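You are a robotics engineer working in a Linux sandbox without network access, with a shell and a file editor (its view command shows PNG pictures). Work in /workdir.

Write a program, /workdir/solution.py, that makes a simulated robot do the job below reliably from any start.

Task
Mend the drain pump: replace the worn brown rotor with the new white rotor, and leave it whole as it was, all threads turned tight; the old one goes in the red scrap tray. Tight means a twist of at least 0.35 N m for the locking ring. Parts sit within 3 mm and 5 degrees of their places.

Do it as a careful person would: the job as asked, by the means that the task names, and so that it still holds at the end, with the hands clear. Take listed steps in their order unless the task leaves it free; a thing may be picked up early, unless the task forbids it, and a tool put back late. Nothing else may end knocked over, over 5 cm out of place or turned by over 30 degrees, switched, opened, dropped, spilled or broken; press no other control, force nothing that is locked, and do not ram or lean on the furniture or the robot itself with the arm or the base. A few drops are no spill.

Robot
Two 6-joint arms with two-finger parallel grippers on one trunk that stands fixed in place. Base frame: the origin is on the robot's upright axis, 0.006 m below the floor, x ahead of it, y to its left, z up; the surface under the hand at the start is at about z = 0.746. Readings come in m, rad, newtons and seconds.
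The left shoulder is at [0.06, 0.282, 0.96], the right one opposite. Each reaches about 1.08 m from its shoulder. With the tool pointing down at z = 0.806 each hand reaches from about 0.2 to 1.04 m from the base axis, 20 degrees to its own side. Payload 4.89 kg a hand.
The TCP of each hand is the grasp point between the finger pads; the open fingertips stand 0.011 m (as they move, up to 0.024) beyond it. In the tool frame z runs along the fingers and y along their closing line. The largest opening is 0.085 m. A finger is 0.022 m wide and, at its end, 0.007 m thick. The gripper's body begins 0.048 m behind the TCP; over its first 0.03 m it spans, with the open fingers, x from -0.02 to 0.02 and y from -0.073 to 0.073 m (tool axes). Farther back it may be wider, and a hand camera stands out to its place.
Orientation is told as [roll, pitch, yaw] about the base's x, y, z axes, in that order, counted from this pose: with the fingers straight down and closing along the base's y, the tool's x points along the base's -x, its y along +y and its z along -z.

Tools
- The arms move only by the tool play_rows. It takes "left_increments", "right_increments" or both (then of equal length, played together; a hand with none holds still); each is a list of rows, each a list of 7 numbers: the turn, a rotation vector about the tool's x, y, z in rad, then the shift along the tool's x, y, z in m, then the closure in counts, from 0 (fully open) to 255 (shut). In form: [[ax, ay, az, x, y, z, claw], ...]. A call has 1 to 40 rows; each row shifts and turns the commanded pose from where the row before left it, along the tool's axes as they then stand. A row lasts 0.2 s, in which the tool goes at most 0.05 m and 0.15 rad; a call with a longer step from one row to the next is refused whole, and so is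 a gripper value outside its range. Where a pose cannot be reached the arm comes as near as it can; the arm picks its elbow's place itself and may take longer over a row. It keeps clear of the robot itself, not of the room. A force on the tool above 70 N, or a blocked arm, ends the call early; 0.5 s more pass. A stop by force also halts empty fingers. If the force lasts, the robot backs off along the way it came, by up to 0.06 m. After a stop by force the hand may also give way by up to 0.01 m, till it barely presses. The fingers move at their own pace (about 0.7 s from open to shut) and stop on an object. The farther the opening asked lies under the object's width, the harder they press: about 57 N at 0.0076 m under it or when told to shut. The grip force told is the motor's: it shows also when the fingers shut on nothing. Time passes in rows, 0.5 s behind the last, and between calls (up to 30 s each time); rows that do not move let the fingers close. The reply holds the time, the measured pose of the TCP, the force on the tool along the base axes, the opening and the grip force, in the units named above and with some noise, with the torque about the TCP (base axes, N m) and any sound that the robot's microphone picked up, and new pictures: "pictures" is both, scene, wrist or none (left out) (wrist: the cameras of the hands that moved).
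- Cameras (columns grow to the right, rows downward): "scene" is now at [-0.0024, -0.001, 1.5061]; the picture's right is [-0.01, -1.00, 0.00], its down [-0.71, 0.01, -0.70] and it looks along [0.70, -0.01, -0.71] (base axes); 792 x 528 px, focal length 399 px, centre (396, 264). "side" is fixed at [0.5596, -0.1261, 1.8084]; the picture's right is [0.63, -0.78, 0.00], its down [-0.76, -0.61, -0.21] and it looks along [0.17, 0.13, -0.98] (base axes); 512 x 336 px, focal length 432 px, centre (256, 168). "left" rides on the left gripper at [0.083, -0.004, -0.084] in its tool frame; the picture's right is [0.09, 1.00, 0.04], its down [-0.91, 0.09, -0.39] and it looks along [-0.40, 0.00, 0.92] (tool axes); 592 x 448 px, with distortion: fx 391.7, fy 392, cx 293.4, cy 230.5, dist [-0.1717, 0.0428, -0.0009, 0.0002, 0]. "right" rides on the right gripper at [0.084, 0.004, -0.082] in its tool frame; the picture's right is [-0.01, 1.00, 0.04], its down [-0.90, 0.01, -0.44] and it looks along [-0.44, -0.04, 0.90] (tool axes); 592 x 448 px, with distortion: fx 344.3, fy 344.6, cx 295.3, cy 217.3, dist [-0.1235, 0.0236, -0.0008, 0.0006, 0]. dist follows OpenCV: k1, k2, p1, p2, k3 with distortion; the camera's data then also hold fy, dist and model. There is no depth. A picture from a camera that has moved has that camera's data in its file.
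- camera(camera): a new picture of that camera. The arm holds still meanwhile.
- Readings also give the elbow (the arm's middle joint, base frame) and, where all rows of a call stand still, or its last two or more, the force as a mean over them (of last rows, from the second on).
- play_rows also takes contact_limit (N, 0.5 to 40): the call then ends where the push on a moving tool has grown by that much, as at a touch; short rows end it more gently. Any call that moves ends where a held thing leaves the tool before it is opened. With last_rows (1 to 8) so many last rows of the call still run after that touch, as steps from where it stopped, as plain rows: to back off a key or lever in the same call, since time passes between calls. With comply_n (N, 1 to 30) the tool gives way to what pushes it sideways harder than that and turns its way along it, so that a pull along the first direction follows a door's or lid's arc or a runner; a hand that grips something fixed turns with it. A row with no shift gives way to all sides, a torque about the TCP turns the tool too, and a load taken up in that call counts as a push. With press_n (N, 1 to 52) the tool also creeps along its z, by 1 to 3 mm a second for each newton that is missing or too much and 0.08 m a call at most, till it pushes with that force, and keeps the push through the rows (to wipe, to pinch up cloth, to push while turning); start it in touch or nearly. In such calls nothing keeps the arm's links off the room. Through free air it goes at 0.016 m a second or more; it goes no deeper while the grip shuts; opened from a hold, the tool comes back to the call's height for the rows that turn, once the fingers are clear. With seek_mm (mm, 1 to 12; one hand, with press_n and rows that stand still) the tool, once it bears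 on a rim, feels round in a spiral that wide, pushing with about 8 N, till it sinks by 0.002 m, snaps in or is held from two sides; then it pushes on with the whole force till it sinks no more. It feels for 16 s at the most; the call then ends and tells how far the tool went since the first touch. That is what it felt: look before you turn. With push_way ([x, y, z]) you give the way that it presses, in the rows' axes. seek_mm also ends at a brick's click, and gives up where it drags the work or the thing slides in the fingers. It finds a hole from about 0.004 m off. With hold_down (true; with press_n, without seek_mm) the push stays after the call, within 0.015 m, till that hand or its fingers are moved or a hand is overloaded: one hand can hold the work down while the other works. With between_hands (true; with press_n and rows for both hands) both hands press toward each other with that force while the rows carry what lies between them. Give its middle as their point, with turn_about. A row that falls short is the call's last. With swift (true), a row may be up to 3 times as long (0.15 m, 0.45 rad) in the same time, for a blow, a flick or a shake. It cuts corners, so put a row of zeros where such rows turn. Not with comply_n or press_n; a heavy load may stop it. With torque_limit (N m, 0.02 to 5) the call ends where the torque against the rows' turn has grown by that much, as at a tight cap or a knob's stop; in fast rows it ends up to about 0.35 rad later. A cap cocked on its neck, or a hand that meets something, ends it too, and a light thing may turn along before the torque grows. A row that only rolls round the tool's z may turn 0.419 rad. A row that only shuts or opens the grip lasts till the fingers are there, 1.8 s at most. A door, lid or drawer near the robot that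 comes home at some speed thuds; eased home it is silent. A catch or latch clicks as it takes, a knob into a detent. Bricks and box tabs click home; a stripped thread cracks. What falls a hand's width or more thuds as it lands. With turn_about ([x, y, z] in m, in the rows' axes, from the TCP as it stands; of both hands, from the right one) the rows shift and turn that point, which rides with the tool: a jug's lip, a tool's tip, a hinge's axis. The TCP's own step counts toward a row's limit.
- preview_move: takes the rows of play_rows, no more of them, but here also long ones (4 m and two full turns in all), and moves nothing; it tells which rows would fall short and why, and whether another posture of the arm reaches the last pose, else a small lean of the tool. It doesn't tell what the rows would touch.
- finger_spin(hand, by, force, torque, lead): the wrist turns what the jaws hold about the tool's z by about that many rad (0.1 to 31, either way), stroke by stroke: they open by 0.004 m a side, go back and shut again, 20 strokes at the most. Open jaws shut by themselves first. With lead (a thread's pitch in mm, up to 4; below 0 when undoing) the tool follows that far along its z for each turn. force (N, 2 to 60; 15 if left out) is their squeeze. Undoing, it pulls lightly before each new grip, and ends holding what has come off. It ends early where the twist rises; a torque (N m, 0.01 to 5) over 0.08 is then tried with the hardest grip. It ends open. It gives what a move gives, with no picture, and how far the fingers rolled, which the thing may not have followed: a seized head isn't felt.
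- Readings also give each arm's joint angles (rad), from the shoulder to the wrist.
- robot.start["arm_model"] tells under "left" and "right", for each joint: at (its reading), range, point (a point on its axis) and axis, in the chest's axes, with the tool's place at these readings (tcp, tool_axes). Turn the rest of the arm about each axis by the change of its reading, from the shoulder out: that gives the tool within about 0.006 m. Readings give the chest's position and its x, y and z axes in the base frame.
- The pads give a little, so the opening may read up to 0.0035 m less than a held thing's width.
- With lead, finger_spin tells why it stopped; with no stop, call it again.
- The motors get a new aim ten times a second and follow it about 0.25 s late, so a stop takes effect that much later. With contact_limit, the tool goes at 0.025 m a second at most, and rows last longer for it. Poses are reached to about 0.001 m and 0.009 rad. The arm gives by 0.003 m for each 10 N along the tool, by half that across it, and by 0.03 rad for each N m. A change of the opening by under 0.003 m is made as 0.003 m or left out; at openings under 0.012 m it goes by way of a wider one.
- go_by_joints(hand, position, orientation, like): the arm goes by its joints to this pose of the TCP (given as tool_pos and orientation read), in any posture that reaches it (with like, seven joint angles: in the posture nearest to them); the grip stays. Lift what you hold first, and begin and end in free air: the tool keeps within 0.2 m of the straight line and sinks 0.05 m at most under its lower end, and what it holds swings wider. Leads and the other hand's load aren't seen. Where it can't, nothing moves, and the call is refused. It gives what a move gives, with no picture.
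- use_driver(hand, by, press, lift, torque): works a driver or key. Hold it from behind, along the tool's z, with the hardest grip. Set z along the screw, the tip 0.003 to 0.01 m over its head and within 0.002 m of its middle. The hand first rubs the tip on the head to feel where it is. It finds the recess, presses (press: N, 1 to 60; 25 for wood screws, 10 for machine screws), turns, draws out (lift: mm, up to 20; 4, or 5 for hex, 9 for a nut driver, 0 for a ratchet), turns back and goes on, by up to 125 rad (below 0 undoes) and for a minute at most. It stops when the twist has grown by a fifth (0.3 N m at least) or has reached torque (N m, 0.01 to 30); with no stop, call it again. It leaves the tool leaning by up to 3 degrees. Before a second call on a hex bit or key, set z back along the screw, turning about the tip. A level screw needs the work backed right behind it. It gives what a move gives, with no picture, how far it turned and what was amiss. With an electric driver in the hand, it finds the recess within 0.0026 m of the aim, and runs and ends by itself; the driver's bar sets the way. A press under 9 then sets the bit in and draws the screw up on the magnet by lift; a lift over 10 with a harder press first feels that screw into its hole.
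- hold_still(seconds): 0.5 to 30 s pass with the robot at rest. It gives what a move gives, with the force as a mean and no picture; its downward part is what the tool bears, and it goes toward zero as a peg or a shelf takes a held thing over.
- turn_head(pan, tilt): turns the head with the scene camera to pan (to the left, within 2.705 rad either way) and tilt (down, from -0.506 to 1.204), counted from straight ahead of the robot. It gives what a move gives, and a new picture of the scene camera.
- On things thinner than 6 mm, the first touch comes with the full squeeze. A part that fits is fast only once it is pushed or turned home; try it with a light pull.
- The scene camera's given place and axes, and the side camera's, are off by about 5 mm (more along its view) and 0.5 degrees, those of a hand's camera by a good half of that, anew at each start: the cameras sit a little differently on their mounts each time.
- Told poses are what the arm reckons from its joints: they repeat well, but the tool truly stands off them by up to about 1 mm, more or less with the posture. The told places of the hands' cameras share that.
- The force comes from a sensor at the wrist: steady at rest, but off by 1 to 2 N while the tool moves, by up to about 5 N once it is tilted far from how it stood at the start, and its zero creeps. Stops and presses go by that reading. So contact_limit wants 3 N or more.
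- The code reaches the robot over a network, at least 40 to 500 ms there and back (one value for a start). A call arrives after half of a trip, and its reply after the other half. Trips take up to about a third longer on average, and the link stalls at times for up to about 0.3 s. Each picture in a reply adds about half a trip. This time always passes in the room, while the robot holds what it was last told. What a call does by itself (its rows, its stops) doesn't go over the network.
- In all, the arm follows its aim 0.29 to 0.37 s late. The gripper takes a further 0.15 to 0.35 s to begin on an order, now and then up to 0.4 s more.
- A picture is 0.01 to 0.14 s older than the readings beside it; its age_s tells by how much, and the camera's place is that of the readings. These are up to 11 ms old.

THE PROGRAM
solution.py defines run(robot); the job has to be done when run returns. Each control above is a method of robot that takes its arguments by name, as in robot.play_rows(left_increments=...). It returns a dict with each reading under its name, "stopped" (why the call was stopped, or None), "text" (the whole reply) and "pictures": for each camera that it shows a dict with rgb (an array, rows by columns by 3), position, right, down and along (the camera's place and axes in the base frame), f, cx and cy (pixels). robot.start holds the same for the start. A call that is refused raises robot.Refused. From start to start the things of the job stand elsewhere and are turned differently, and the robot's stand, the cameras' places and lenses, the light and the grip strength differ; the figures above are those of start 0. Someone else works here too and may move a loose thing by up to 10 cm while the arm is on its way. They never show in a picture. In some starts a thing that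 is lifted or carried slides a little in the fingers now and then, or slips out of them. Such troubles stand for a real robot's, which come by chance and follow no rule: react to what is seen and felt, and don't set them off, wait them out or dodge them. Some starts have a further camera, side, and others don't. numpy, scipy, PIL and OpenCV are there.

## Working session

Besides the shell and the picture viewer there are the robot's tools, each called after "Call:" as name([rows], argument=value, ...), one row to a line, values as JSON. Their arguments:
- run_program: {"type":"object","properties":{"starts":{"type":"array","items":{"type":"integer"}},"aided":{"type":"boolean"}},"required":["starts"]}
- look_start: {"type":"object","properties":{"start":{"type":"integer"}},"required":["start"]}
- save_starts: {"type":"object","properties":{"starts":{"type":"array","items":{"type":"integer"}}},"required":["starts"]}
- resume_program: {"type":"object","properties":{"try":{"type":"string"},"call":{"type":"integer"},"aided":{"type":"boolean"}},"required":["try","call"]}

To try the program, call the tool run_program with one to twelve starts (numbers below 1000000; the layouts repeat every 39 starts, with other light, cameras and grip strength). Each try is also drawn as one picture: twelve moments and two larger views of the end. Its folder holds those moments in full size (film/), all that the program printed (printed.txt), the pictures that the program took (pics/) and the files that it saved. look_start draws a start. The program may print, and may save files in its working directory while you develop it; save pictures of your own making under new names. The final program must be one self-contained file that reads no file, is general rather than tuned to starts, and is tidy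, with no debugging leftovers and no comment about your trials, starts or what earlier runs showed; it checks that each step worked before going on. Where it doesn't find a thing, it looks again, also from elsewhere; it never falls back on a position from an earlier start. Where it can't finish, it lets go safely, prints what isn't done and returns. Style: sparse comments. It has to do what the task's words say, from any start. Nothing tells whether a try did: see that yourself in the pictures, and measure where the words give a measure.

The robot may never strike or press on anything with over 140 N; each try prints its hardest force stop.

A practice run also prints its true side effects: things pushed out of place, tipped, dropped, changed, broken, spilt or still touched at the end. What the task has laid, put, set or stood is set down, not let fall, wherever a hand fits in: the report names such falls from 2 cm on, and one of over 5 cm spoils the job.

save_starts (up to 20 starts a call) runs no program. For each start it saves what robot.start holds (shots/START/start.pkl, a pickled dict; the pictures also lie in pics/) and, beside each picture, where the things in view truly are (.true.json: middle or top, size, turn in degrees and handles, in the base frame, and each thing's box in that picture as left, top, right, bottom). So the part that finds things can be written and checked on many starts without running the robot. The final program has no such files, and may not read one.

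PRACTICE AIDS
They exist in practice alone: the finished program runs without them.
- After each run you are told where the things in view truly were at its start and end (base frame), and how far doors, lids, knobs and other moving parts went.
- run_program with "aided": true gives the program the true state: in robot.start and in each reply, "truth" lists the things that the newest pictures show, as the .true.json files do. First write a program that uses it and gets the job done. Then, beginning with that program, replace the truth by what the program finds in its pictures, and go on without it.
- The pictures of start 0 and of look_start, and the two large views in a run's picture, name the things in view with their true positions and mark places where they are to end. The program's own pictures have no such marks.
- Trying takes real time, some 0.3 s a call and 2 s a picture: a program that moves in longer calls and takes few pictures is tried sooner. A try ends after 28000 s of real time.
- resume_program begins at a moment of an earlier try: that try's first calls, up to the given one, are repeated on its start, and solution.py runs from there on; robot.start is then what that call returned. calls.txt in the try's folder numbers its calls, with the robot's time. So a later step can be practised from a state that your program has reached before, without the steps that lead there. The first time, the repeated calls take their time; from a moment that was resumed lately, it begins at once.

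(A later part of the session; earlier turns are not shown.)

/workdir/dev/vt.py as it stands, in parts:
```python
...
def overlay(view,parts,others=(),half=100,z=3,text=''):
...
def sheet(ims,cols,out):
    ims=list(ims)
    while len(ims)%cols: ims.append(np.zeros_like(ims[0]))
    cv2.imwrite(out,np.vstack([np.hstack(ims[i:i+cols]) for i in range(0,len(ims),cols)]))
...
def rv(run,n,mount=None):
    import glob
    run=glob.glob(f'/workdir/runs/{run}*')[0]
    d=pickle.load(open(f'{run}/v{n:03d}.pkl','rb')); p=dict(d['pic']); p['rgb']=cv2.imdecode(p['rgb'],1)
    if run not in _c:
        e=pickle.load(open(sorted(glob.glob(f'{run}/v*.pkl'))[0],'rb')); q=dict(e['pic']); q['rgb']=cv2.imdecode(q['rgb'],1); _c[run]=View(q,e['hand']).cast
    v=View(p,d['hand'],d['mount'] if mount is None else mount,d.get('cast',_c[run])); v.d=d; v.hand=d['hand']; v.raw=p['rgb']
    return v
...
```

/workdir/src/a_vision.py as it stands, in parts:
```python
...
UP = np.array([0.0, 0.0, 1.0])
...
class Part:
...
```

View /workdir/tmp/o.png

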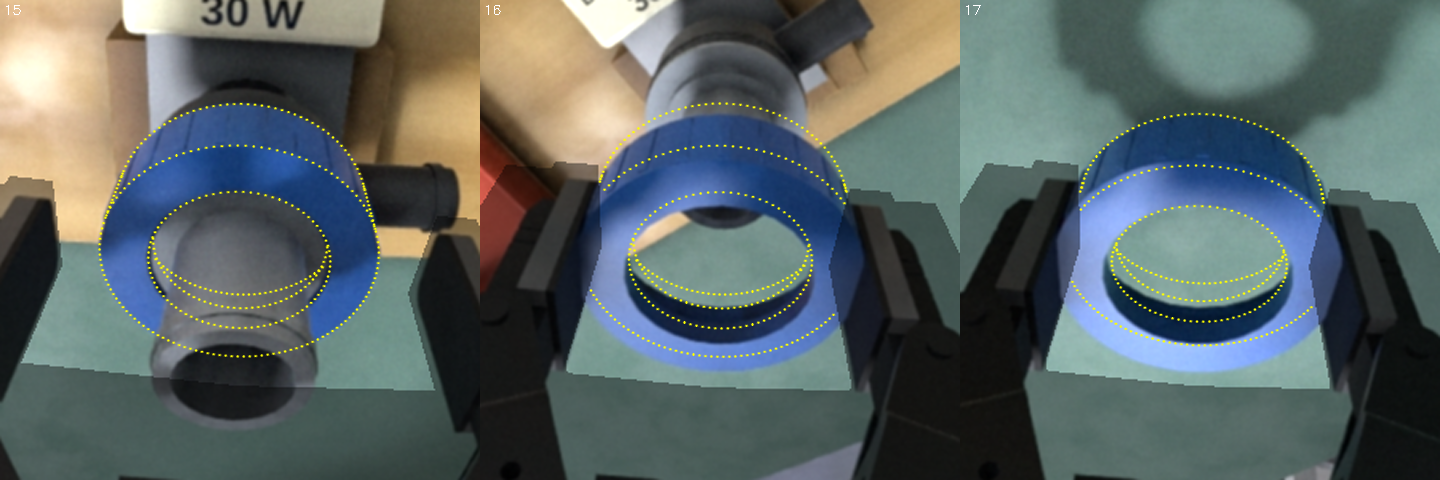

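```bash
cd /workdir; for d in runs/013* runs/014*; do echo "### $d"; sed -n '/== put back the cover/,/== screw/p' $d/printed.txt | grep -v "confirm\|  T \|changed by" | cut -c1-190 | head -34; done
```

```text
### runs/013_start0
[ 445.1 c205 v67] == put back the cover cpu 8.5
[ 454.8 c209 v69] examine cover mid [ 0.5555 -0.0796  0.7695] tilt 0.0  ERR [-0.5 -0.6 -0.5] truetilt 0 yaw -43.0 best 0.77 of 2 first [0.77, 0.77]
[ 465.0 c215 v71] took cover slant 0 tilt 0 roll 0.12 w 0.0277 0.0276 in hand [-0.4  0.2 45.7] F [-0.51  0.07  0.47]
[ 467.4 c217 v72] hold cover mid [ 0.5562 -0.0793  0.7987] tilt 0.3  ERR [ 0.2 -0.3 -1.3] truetilt 0 yaw -43.0 in hand [-1.   0.3 46.3] [-0.  -0.3] best 0.57 of 1 first [0.57]
[ 473.6 c219 v73] hold cover mid [ 0.7593 -0.0411  0.8901] tilt 0.4  ERR [ 0.3  0.9 -1.9] truetilt 0 yaw -43.0 in hand [-1.   0.7 46.5] [-0.1 -0.6] best 0.56 of 1 first [0.56]
[ 477.4 c221 v73] feel False -20.8 [ 0.7571 -0.0419  0.8914] F [-0.5  0.3 -0.1]
[ 479.5 c222 v73] feel True -14.9 [ 0.7572 -0.0419  0.8863] F [0.1 0.3 0.5]
[ 483.8 c223 v73]    ! the right tool went since the first touch: [0.001, 0.0004, -0.0065] | stopped in row 5 (right hand): it sank and bears again, or is held from two sides
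[ 483.8 c223 v73] seek [ 0.7584 -0.0415  0.8796] F [-0.28 -0.5   5.76]
[ 485.5 c224 v73] feel True -3.1 [ 0.7584 -0.0416  0.8796] F [ 0.2 -0.1  0.5]
[ 485.5 c224 v73] let go cover [ 0.7592 -0.0406  0.8331] F [ 0.2 -0.1  0.5]
[ 498.1 c231 v75] examine cover mid [ 0.7584 -0.0418  0.8578] tilt 0.0  ERR [-0.6 -0.8 -0.2] truetilt 0 yaw -43.0 best 0.78 of 2 first [0.78, 0.77]
[ 498.1 c231 v75] == screw the locking ring tight cpu 9.7
### runs/013_start19
### runs/014_start1
[ 294.5 c152 v47] == put back the cover cpu 7.9
[ 302.2 c156 v49] examine cover mid [ 0.6366 -0.0192  0.765 ] tilt 0.0  ERR [-0.4  0.8  1. ] truetilt 0 yaw -49.0 best 0.81 of 2 first [0.81, 0.8]
[ 313.4 c164 v51] took cover slant 0 tilt 0 roll -0.11 w 0.0252 0.0258 in hand [ 0.2  0.3 44. ] F [ 0.47 -0.15  0.19]
[ 315.5 c166 v52] hold cover mid [ 0.6365 -0.0191  0.7955] tilt 0.1  ERR [-0.5  0.9  1.5] truetilt 0 yaw -49.0 in hand [ 0.1  0.4 43.8] [-0.1 -0.2] best 0.75 of 1 first [0.75]
[ 321.1 c168 v53] hold cover mid [ 0.85   -0.0179  0.8784] tilt 6.3  ERR [0.  1.1 0.4] truetilt 0 yaw -46.0 in hand [ 1.7  0.2 42.8] [-6.5 -0.1] best 0.59 of 21 first [0.42, 0.29]
[ 325.2 c170 v53] feel False -19.9 [ 0.8464 -0.02    0.8784] F [ 0.1  0.  -0.6]
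[ 327.5 c171 v53] feel True -14.7 [ 0.8466 -0.02    0.8716] F [0.  0.6 0.4]
[ 339.6 c172 v53]    ! the right tool went since the first touch: [-0.0072, 0.0002, -0.0014] | stopped in row 5 (right hand): it sank and bears again, or is held from two sides
[ 339.6 c172 v53] seek [ 0.8393 -0.0197  0.8703] F [-0.05 -0.29  6.34]
[ 341.0 c173 v53] feel True -6.6 [ 0.8405 -0.0197  0.8699] F [3.  0.7 1.1]
[ 348.1 c174 v53]    ! the right tool went since the first touch: [-0.0021, -0.0039, 0.0006] | stopped in row 5 (right hand): it sank and bears again, or is held from two sides
[ 348.1 c174 v53] seek [ 0.8379 -0.0237  0.8705] F [ 3.71 -0.41  6.19]
[ 349.6 c175 v53] feel True -6.8 [ 0.8384 -0.0234  0.8704] F [0.9 0.8 0.3]
[ 366.9 c176 v53]    ! the right tool went since the first touch: [0.0025, 0.0024, -0.0006]
[ 366.9 c176 v53] seek [ 0.8413 -0.0208  0.8696] F [1.17 0.22 6.36]
[ 368.8 c178 v54] hold cover mid [ 0.8443 -0.0184  0.8732] tilt 0.7  ERR [0.3 0.6 0.2] truetilt 6 yaw -49.0 in hand [ 2.2  0.2 42.5] [-7.6 -0.1] best 0.71 of 1 first [0.71]
[ 370.1 c180 v55] hold cover mid [ 0.8483 -0.0186  0.8781] tilt 0.2  ERR [0.3 0.4 0.1] truetilt 6 yaw -49.0 in hand [ 2.4  0.4 42.8] [-7.6 -0.1] best 0.64 of 1 first [0.64]
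[ 373.1 c182 v55] feel False -19.9 [ 0.8466 -0.0202  0.8782] F [ 0.1  0.2 -0.6]
[ 375.3 c183 v55] feel True -14.4 [ 0.846  -0.0199  0.8718] F [-0.4  0.3  0.4]
[ 392.6 c184 v55]    ! the right tool went since the first touch: [-0.0027, -0.0058, -0.0026]
[ 392.6 c184 v55] seek [ 0.8431 -0.0256  0.869 ] F [-0.11  0.92  6.35]
[ 394.0 c185 v55] feel True -5.2 [ 0.8435 -0.0254  0.869 ] F [1.7 2.6 0.2]
[ 394.0 c185 v55] let go cover [ 0.8463 -0.0224  0.8263] F [1.7 2.6 0.2]
[ 406.0 c192 v57] examine cover NONE best 0.31 of 27 first [0.16, 0.14]
[ 420.7 c198 v60] examine cover NONE best 0.11 of 26 first [0.04, 0.03]
[ 433.2 c202 v62] examine cover NONE best 0.21 of 24 first [0.15, 0.09]
[ 445.7 c206 v64] examine cover NONE best 0.1 of 25 first [0.03, 0.02]
[ 461.3 c212 v67] examine cover NONE best 0.28 of 26 first [0.17, 0.13]
[ 472.7 c216 v69] examine cover NONE best 0.33 of 26 first [0.14, 0.15]
[ 486.1 c220 v71] examine cover NONE best 0.2 of 17 first [0.08, 0.13]
[ 503.5 c226 v74] examine cover NONE best 0.26 of 24 first [0.2, 0.08]
[ 513.5 c230 v76] examine cover NONE best 0.29 of 25 first [0.09, 0.09]
[ 524.6 c234 v78] examine cover NONE best 0.09 of 25 first [0.07, 0.07]
[ 542.7 c240 v81] examine cover NONE best 0.06 of 24 first [0.03, 0.03]
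### runs/014_start13
[ 306.6 c156 v49] == put back the cover cpu 8.1
[ 314.4 c160 v51] examine cover mid [ 0.6242 -0.0709  0.7552] tilt 0.0  ERR [0.2 0.1 0.2] truetilt 0 yaw -40.0 best 0.86 of 2 first [0.86, 0.86]
[ 323.3 c166 v53] took cover slant 0 tilt 0 roll 0.09 w 0.0256 0.0264 in hand [ 0.  -0.1 44.4] F [-0.09  0.22  0.8 ]
[ 325.4 c168 v54] hold cover mid [ 0.6241 -0.0705  0.7845] tilt 0.2  ERR [ 0.1  0.5 -0.5] truetilt 0 yaw -40.0 in hand [-0.2  0.2 44.6] [0.4 0.1] best 0.89 of 1 first [0.89]
[ 331.3 c170 v55] hold cover mid [ 0.8418 -0.046   0.8711] tilt 0.3  ERR [-0.2 -0.   0.1] truetilt 0 yaw -40.0 in hand [ 0.1  0.  44.5] [0.4 0.2] best 0.83 of 1 first [0.83]
[ 334.6 c172 v55] feel False -20.2 [ 0.8426 -0.0458  0.872 ] F [-0.2  0.5  0.1]
[ 337.1 c173 v55] feel True -14.8 [ 0.8431 -0.0452  0.8641] F [0.1 0.4 0.8]
[ 349.6 c174 v55]    ! the right tool went since the first touch: [-0.0023, -0.0015, -0.0021] | stopped in row 5 (right hand): it sank and bears again, or is held from two sides
[ 349.6 c174 v55] seek [ 0.8408 -0.0469  0.8617] F [-0.22 -0.2   6.52]
[ 351.1 c175 v55] feel True -4.5 [ 0.8412 -0.0464  0.8616] F [1.7 1.3 0.1]
[ 351.1 c175 v55] let go cover [ 0.8416 -0.0463  0.8171] F [1.7 1.3 0.1]
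[ 362.6 c182 v57] examine cover mid [ 0.8418 -0.0466  0.8394] tilt 0.0  ERR [-0.2 -0.6  0.4] truetilt 0 yaw -40.0 best 0.86 of 2 first [0.86, 0.85]
[ 362.6 c182 v57] == screw the locking ring tight cpu 9.3
### runs/014_start18
[ 310.3 c151 v47] == put back the cover cpu 8.1
[ 318.3 c155 v49] examine cover mid [ 0.5285 -0.0579  0.7686] tilt 0.0  ERR [-0.5  0.1  0.6] truetilt 0 yaw -50.0 best 0.81 of 2 first [0.81, 0.81]
[ 329.6 c163 v51] took cover slant 0 tilt 0 roll -0.09 w 0.0245 0.0255 in hand [-0.1 -0.3 43.4] F [0.06 0.43 0.23]
[ 331.7 c165 v52] hold cover mid [ 0.5287 -0.0577  0.7977] tilt 0.3  ERR [-0.3  0.3 -0.3] truetilt 0 yaw -50.0 in hand [-0.3  0.1 43.9] [ 0.3 -0.4] best 0.76 of 1 first [0.76]
[ 337.6 c167 v53] hold cover mid [ 0.7518 -0.0811  0.8811] tilt 0.2  ERR [-0.2 -0.1  0.1] truetilt 0 yaw -50.0 in hand [-0.3 -0.1 44. ] [ 0.2 -0.5] best 0.81 of 1 first [0.81]
[ 341.8 c170 v53] feel False -19.8 [ 0.7519 -0.0807  0.8828] F [ 0.3  0.5 -0.1]
[ 344.1 c171 v53] feel True -14.7 [ 0.7515 -0.0805  0.8749] F [0.5 0.5 1.3]
[ 361.4 c172 v53]    ! the right tool went since the first touch: [0.0013, 0.0052, -0.0026]
[ 361.4 c172 v53] seek [ 0.7535 -0.0749  0.872 ] F [ 0.12 -0.8   6.72]
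[ 362.8 c173 v53] feel True -3.9 [ 0.7536 -0.0751  0.872 ] F [-2.8  0.4  1.5]
[ 362.8 c173 v53] let go cover [ 0.7535 -0.0755  0.828 ] F [-2.8  0.4  1.5]
[ 374.9 c180 v55] examine cover mid [ 0.7518 -0.0745  0.8504] tilt 0.0  ERR [-0.2  0.5  0.4] truetilt 0 yaw -49.0 best 0.81 of 2 first [0.81, 0.81]
[ 384.1 c186 v57] took cover slant 0 tilt 0 roll 0.03 w 0.0247 0.0255 in hand [ 0.2 -0.7 44.3] F [0.37 0.33 0.28]
[ 386.0 c188 v58] hold cover mid [ 0.7523 -0.0741  0.8778] tilt 0.1  ERR [ 0.3 -0.1 -0.2] truetilt 0 yaw -50.0 in hand [-0.  -0.4 44.9] [-0.1  0.2] best 0.82 of 1 first [0.82]
[ 387.4 c190 v59] hold cover mid [ 0.7516 -0.0815  0.8813] tilt 0.3  ERR [-0.4  0.5  0.3] truetilt 1 yaw -50.0 in hand [-0.1 -0.1 45. ] [-0.   0.2] best 0.82 of 1 first [0.82]
[ 390.8 c192 v59] feel True -19.8 [ 0.7512 -0.0812  0.8847] F [0.2 0.8 0.5]
[ 392.2 c193 v59] feel True -15.6 [ 0.7512 -0.081   0.8847] F [0.  0.5 0.5]
[ 401.5 c194 v59]    ! the right tool went since the first touch: [0.0019, 0.0022, -0.0058] | stopped in row 5 (right hand): it sank and bears again, or is held from two sides
[ 401.5 c194 v59] seek [ 0.7532 -0.0784  0.8788] F [-0.17  0.46  6.38]
[ 402.7 c195 v59] feel True -9.7 [ 0.7532 -0.0784  0.8788] F [0.1 0.4 0.9]
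[ 412.4 c196 v59]    ! the right tool went since the first touch: [-0.0028, 0.0052, -0.0059] | stopped in row 5 (right hand): it sank and bears again, or is held from two sides
[ 412.4 c196 v59] seek [ 0.7506 -0.0731  0.8729] F [0.71 0.46 6.26]
[ 413.7 c197 v59] feel True -3.8 [ 0.7506 -0.0731  0.8729] F [ 0.4  0.2 -0.2]
[ 413.7 c197 v59] let go cover [ 0.7507 -0.0726  0.8279] F [ 0.4  0.2 -0.2]
[ 425.4 c204 v61] examine cover mid [ 0.7514 -0.0739  0.85  ] tilt 0.0  ERR [-0.6  0.1  0. ] truetilt 0 yaw -50.0 best 0.82 of 2 first [0.82, 0.82]
[ 434.0 c210 v63] took cover slant 0 tilt 0 roll 0.03 w 0.0247 0.0255 in hand [-0.  -0.1 44.3] F [-0.01  0.64  0.24]
[ 435.9 c212 v64] hold cover mid [ 0.7516 -0.0738  0.8786] tilt 0.2  ERR [-0.4  0.2 -0.4] truetilt 0 yaw -50.0 in hand [-0.3 -0.2 44.5] [ 0.3 -0.3] best 0.78 of 1 first [0.78]
[ 437.4 c214 v65] hold cover mid [ 0.7513 -0.0808  0.8804] tilt 0.2  ERR [-0.7  0.2  0.4] truetilt 0 yaw -50.0 in hand [ 0.2  0.4 44.5] [ 0.2 -0.3] best 0.79 of 1 first [0.79]
[ 440.5 c216 v65] feel False -19.8 [ 0.7519 -0.0816  0.8842] F [0.3 0.6 1.6]
[ 441.8 c217 v65] feel True -15.5 [ 0.7519 -0.0815  0.8842] F [0.3 0.2 1.4]
[ 454.6 c218 v65]    ! the right tool went since the first touch: [-0.0011, -0.003, -0.0058] | stopped in row 5 (right hand): it sank and bears again, or is held from two sides
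[ 454.6 c218 v65] seek [ 0.7508 -0.0844  0.8782] F [-0.11  1.23  6.46]
[ 455.9 c219 v65] feel True -9.5 [ 0.7507 -0.0843  0.8782] F [0.4 0.5 0.6]
[ 465.9 c220 v65]    ! the right tool went since the first touch: [0.0008, 0.0059, -0.006] | stopped in row 5 (right hand): it sank and bears again, or is held from two sides
### runs/014_start19
[ 333.3 c153 v47] == put back the cover cpu 8.0
[ 342.9 c157 v49] examine cover mid [ 0.7102 -0.1365  0.7627] tilt 0.0  ERR [0.2 0.5 1.7] truetilt 0 yaw -30.0 best 0.88 of 2 first [0.88, 0.88]
[ 352.6 c163 v51] took cover slant 0 tilt 0 roll -0.03 w 0.0244 0.0247 in hand [ 0.2  0.  42.9] F [ 0.67  0.11 -0.15]
[ 354.9 c165 v52] hold cover mid [ 0.7104 -0.1366  0.7921] tilt 0.0  ERR [ 0.4 -0.6  1.1] truetilt 0 yaw -30.0 in hand [-0.4  0.1 43.1] [ 0.  -0.4] best 0.81 of 1 first [0.81]
[ 361.6 c167 v53] hold cover mid [0.799  0.1136 0.8732] tilt 0.5  ERR [-0.  -0.4  1.2] truetilt 0 yaw -21.0 in hand [-0.1 -0.1 42.4] [-0.1 -0.3] best 0.78 of 1 first [0.78]
[ 366.7 c170 v53] feel False -19.4 [0.8004 0.1127 0.8736] F [0.5 0.2 0.1]
[ 369.4 c171 v53] feel True -15.3 [0.8007 0.113  0.8651] F [ 0.5 -0.1  0.5]
[ 386.9 c172 v53]    ! the left tool went since the first touch: [-0.0023, 0.0004, -0.0005]
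[ 386.9 c172 v53] seek [0.7987 0.1134 0.8643] F [0.3  0.85 6.24]
[ 388.3 c173 v53] feel True -6.0 [0.7984 0.1131 0.8645] F [2.2 0.4 0.1]
[ 405.8 c174 v53]    ! the left tool went since the first touch: [0.0014, -0.0016, -0.0001]
[ 405.8 c174 v53] seek [0.8    0.1118 0.8644] F [0.19 0.21 6.3 ]
[ 407.6 c175 v53] feel True -6.1 [0.7993 0.112  0.8643] F [1.1 0.4 1.7]
[ 407.6 c175 v53] let go cover [0.7998 0.113  0.8219] F [1.1 0.4 1.7]
[ 419.9 c182 v55] examine cover mid [0.7997 0.1125 0.8413] tilt 0.0  ERR [-0.3  0.5  1.3] truetilt 0 yaw -16.0 best 0.87 of 2 first [0.87, 0.86]
[ 419.9 c182 v55] == screw the locking ring tight cpu 9.1
### runs/014_start32
[ 369.4 c176 v56] == put back the cover cpu 9.0
[ 378.3 c180 v58] examine cover mid [0.5654 0.0529 0.7638] tilt 0.0  ERR [ 0.4 -0.1  0.8] truetilt 0 yaw -42.0 best 0.73 of 2 first [0.73, 0.73]
[ 388.8 c186 v60] took cover slant 0 tilt 0 roll 0.11 w 0.0245 0.0263 in hand [-0.3  0.5 44.1] F [0.87 0.02 0.3 ]
[ 391.1 c188 v61] hold cover mid [0.565  0.0523 0.7935] tilt 0.4  ERR [-0.   0.3  0.5] truetilt 0 yaw -42.0 in hand [-0.3 -0.  44. ] [0.6 0.1] best 0.62 of 1 first [0.62]
[ 397.1 c190 v62] hold cover mid [0.783  0.0745 0.8792] tilt 0.4  ERR [0.  0.5 0.2] truetilt 0 yaw -43.0 in hand [-0.2 -0.3 44.2] [0.3 0.4] best 0.71 of 1 first [0.71]
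[ 403.2 c194 v62] feel False -20.1 [0.7831 0.0738 0.8803] F [ 1.6 -0.1  0.2]
[ 405.7 c195 v62] feel True -14.6 [0.7832 0.0735 0.8725] F [ 1.  -0.5  0.3]
[ 423.1 c196 v62]    ! the left tool went since the first touch: [-0.0024, -0.0012, -0.0024]
[ 423.1 c196 v62] seek [0.7805 0.072  0.8695] F [0.21 0.27 6.52]
[ 424.6 c197 v62] feel True -3.8 [0.7805 0.0719 0.8695] F [ 0.9 -0.2  0.3]
[ 424.6 c197 v62] let go cover [0.781  0.0722 0.8253] F [ 0.9 -0.2  0.3]
[ 436.4 c204 v64] examine cover mid [0.7819 0.0743 0.8482] tilt 0.0  ERR [-0.1  0.3  0.2] truetilt 0 yaw -43.0 best 0.79 of 2 first [0.79, 0.79]
[ 436.4 c204 v64] == screw the locking ring tight cpu 10.1
### runs/014_start36
```

```bash
cd /workdir/dev && cat > ../tmp/u2.py <<'E'
from vt import *
ims=[]
for n in (46,47,53,54,55,58,59,65,66,67):
    v=rv('014_start18',n); s=v.d['state']; k=s['scale']
    print(n,v.d['who'][:3],{a[:10]:(t['centre'],t['tilt'],t['yaw']) for a,t in v.d['truth'].items() if a in('pump motor','pump work board','white rotor','pump cover')})
    h=Part('housing',s['origin'],UP,k)
    ims.append(overlay(v,[h],half=110,z=1.7,text=str(n)))
sheet(ims,5,'/workdir/tmp/o.png')
E
./py ../tmp/u2.py
```

```text
46 ['look', 'examine', 'locate'] {'white roto': ([0.752, -0.081, 0.817], 0, 138.0), 'pump cover': ([0.529, -0.058, 0.768], 0, -50.0), 'pump motor': ([0.773, -0.077, 0.796], 0, -50.0), 'pump work ': ([0.783, -0.056, 0.762], 0, -50.0)}
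47 ['look', 'examine', 'locate'] {'white roto': ([0.752, -0.081, 0.817], 0, 138.0), 'pump cover': ([0.529, -0.058, 0.768], 0, -50.0), 'pump motor': ([0.773, -0.077, 0.796], 0, -50.0), 'pump work ': ([0.783, -0.056, 0.762], 0, -50.0)}
53 ['check_hold', 'bring', 'insert'] {'white roto': ([0.752, -0.081, 0.817], 0, 138.0), 'pump cover': ([0.752, -0.081, 0.881], 0, -50.0), 'pump motor': ([0.773, -0.077, 0.796], 0, -50.0), 'pump work ': ([0.783, -0.056, 0.762], 0, -50.0)}
54 ['look', 'examine', 'locate'] {'white roto': ([0.752, -0.075, 0.817], 0, 141.0), 'pump cover': ([0.752, -0.075, 0.85], 0, -49.0), 'pump motor': ([0.774, -0.071, 0.796], 0, -51.0), 'pump work ': ([0.783, -0.05, 0.762], 0, -51.0)}
55 ['look', 'examine', 'locate'] {'white roto': ([0.752, -0.075, 0.817], 0, 141.0), 'pump cover': ([0.752, -0.075, 0.85], 0, -49.0), 'pump motor': ([0.774, -0.071, 0.796], 0, -51.0), 'pump work ': ([0.783, -0.05, 0.762], 0, -51.0)}
58 ['check_hold', 'bring', 'insert'] {'white roto': ([0.752, -0.075, 0.817], 0, 141.0), 'pump cover': ([0.752, -0.074, 0.878], 0, -50.0), 'pump motor': ([0.774, -0.071, 0.796], 0, -51.0), 'pump work ': ([0.783, -0.05, 0.762], 0, -51.0)}
59 ['check_hold', 'bring', 'insert'] {'white roto': ([0.752, -0.075, 0.817], 0, 141.0), 'pump cover': ([0.752, -0.082, 0.881], 1, -50.0), 'pump motor': ([0.774, -0.071, 0.796], 0, -51.0), 'pump work ': ([0.783, -0.05, 0.762], 0, -51.0)}
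65 ['check_hold', 'bring', 'insert'] {'white roto': ([0.752, -0.075, 0.817], 0, 142.0), 'pump cover': ([0.752, -0.081, 0.88], 0, -50.0), 'pump motor': ([0.772, -0.071, 0.796], 0, -52.0), 'pump work ': ([0.783, -0.05, 0.762], 0, -51.0)}
66 ['look', 'examine', 'locate'] {'white roto': ([0.752, -0.081, 0.817], 0, 153.0), 'pump cover': ([0.751, -0.08, 0.85], 0, -51.0), 'pump motor': ([0.773, -0.076, 0.796], 0, -52.0), 'pump work ': ([0.783, -0.055, 0.762], 0, -51.0)}
67 ['look', 'examine', 'locate'] {'white roto': ([0.752, -0.081, 0.817], 0, 153.0), 'pump cover': ([0.751, -0.08, 0.85], 0, -51.0), 'pump motor': ([0.773, -0.076, 0.796], 0, -52.0), 'pump work ': ([0.783, -0.055, 0.762], 0, -51.0)}
```

View /workdir/tmp/o.png

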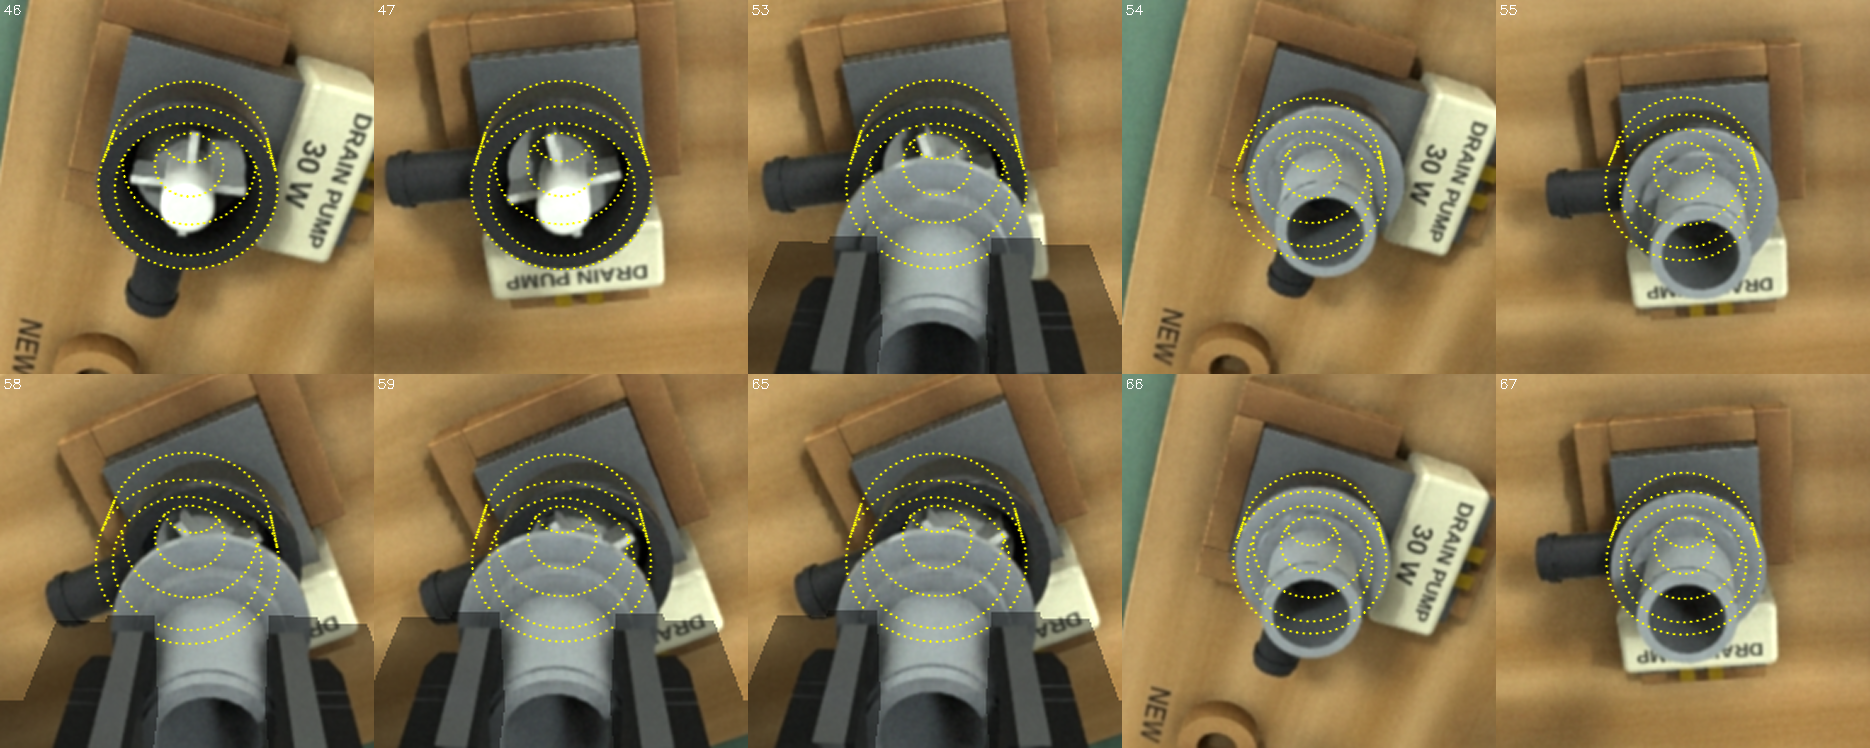

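```bash
cd /workdir && cat > tmp/exp1.py <<'E'
import numpy as np
np.set_printoptions(suppress=True, precision=4)
def run(robot):
    def go(rows, tag, **k):
        r = robot.play_rows(right_increments=[[0,0,0,*s,255] for s in rows], **k)
        print(tag, r['t'], r['right_tool_pos'], r.get('right_mean force', r['right_ft_force']), r['right_ft_torque'], r['right_width'], r['stopped'])
        return r
    z=[0,0,0]
    go([z]*3,'rest')
    for i in range(15): go([[0,0,0.001],z,z,z],'down%d'%i)
    for p in (15,25): go([z]*5,'press%d'%p,press_n=p)
    for i in range(16): go([[0,0,-0.001],z,z,z],'up%d'%i)
    go([z]*10,'press3',press_n=3)
    go([z]*10,'press6',press_n=6)
    go([z]*10,'press12',press_n=12)
E
cp tmp/exp1.py solution.py
```

```text
(no output)
```

Call:
resume_program(try="014_start13", call=172, aided=true)

```text
start 13: the program ran to its end; ended at 397 s after 37 calls; force stops 0; side effects: pump cover is still touched; picture: runs/015_start13/film.png
truly, at the start (base frame, m): white rotor middle [0.986, -0.158, 0.775], turned -96.0 degrees; pump cover middle [0.843, -0.046, 0.839], turned -41.0 degrees; locking ring middle [0.843, -0.046, 0.823], turned -41.0 degrees; worn brown rotor middle [0.843, -0.046, 0.805], turned -41.0 degrees; red scrap tray top [0.731, 0.067, 0.749], turned 134.0 degrees; long silver link middle [0.559, 0.272, 0.744], turned -113.0 degrees; red scrap tray middle [0.731, 0.067, 0.758], turned 134.0 degrees
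truly, at the end (base frame, m): white rotor middle [0.843, -0.046, 0.806], turned -97.0 degrees; pump cover middle [0.842, -0.045, 0.84], turned -40.0 degrees; locking ring middle [0.73, -0.161, 0.741], turned 150.0 degrees; worn brown rotor middle [0.723, 0.055, 0.779], turned -46.0 degrees; red scrap tray top [0.731, 0.067, 0.749], turned 134.0 degrees; pump motor middle [0.863, -0.038, 0.784], turned -41.0 degrees; pump work board middle [0.87, -0.015, 0.749], turned -41.0 degrees; red scrap tray middle [0.731, 0.067, 0.758], turned 134.0 degrees; drain pump leaflet middle [1.067, 0.199, 0.865], turned -39.0 degrees; long silver link middle [0.559, 0.272, 0.744], turned -113.0 degrees
0.05, 0.0, 0.02] 0.0256 None
down8 350.1 [0.8428, -0.0454, 0.864] [0.23, 0.26, 2.4] [0.05, 0.06, 0.01] 0.0256 None
down9 351.7 [0.8428, -0.0452, 0.8638] [0.21, 0.32, 4.29] [0.1, 0.01, 0.02] 0.0256 None
down10 353.2 [0.8429, -0.0451, 0.8637] [0.37, 0.59, 4.2] [0.11, 0.0, 0.02] 0.0256 None
down11 354.8 [0.8429, -0.0455, 0.8637] [0.47, 1.46, 6.04] [0.19, 0.03, 0.02] 0.0256 None
down12 356.3 [0.8431, -0.045, 0.8634] [-0.07, 0.7, 7.61] [0.21, 0.01, 0.02] 0.0256 None
down13 357.9 [0.8432, -0.0451, 0.8632] [-0.07, 1.59, 9.28] [0.22, 0.05, 0.03] 0.0256 None
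down14 359.4 [0.8428, -0.0451, 0.8631] [0.86, 1.7, 10.82] [0.29, -0.04, 0.02] 0.0256 None
press15 361.2 [0.8432, -0.0452, 0.863] [-0.54, 1.27, 13.74] [0.34, 0.05, 0.04] 0.0256 None
press25 363.1 [0.843, -0.0456, 0.8627] [-2.92, -0.59, 22.71] [0.39, 0.14, 0.01] 0.0256 None
up0 364.6 [0.8428, -0.0455, 0.8627] [-2.53, -1.57, 21.98] [0.36, 0.12, -0.02] 0.0256 None
up1 366.2 [0.8428, -0.0454, 0.8627] [-2.39, -1.33, 22.54] [0.33, 0.12, -0.01] 0.0256 None
up2 367.8 [0.843, -0.0453, 0.8628] [-3.21, -1.8, 20.17] [0.29, 0.12, 0.0] 0.0256 None
up3 369.3 [0.8431, -0.0456, 0.8627] [-1.76, 0.15, 18.0] [0.32, 0.09, 0.03] 0.0256 None
up4 370.9 [0.8429, -0.0453, 0.8628] [-0.53, -0.78, 16.61] [0.24, 0.04, 0.01] 0.0256 None
up5 372.7 [0.8428, -0.0454, 0.8628] [0.3, 0.75, 14.55] [0.29, -0.06, 0.03] 0.0256 None
up6 374.2 [0.8431, -0.0455, 0.8629] [-0.67, 1.08, 13.16] [0.26, 0.04, 0.03] 0.0256 None
up7 375.8 [0.8429, -0.0452, 0.8629] [0.54, -0.13, 11.57] [0.21, -0.01, 0.02] 0.0256 None
up8 377.3 [0.8431, -0.0455, 0.863] [0.02, 1.03, 9.81] [0.24, 0.0, 0.03] 0.0256 None
up9 378.9 [0.8426, -0.0453, 0.863] [1.07, 0.06, 8.18] [0.17, -0.09, 0.01] 0.0256 None
up10 380.4 [0.8427, -0.0456, 0.8631] [0.61, 1.19, 6.59] [0.17, -0.03, 0.01] 0.0256 None
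up11 382.0 [0.8428, -0.0455, 0.8632] [0.33, 0.31, 5.05] [0.09, 0.0, 0.02] 0.0256 None
up12 383.6 [0.8428, -0.0455, 0.8632] [0.26, 0.09, 4.92] [0.04, 0.0, 0.02] 0.0256 None
up13 385.1 [0.8427, -0.0454, 0.8632] [0.34, 0.0, 3.25] [0.07, 0.03, 0.02] 0.0256 None
up14 386.7 [0.8427, -0.0453, 0.8632] [0.25, -0.05, 1.13] [0.04, -0.01, 0.02] 0.0256 None
up15 388.2 [0.8426, -0.0451, 0.8645] [0.14, -0.1, 0.18] [0.02, 0.05, 0.01] 0.0256 None
press3 391.0 [0.8424, -0.0454, 0.8612] [0.1, -0.18, 2.09] [-0.03, 0.03, 0.02] 0.0256 None
press6 393.7 [0.8424, -0.0453, 0.8611] [-0.16, -0.22, 5.74] [-0.09, 0.07, 0.01] 0.0256 None
press12 396.5 [0.8424, -0.0453, 0.8611] [-0.63, 0.8, 10.92] [-0.18, 0.08, 0.0] 0.0256 None
```

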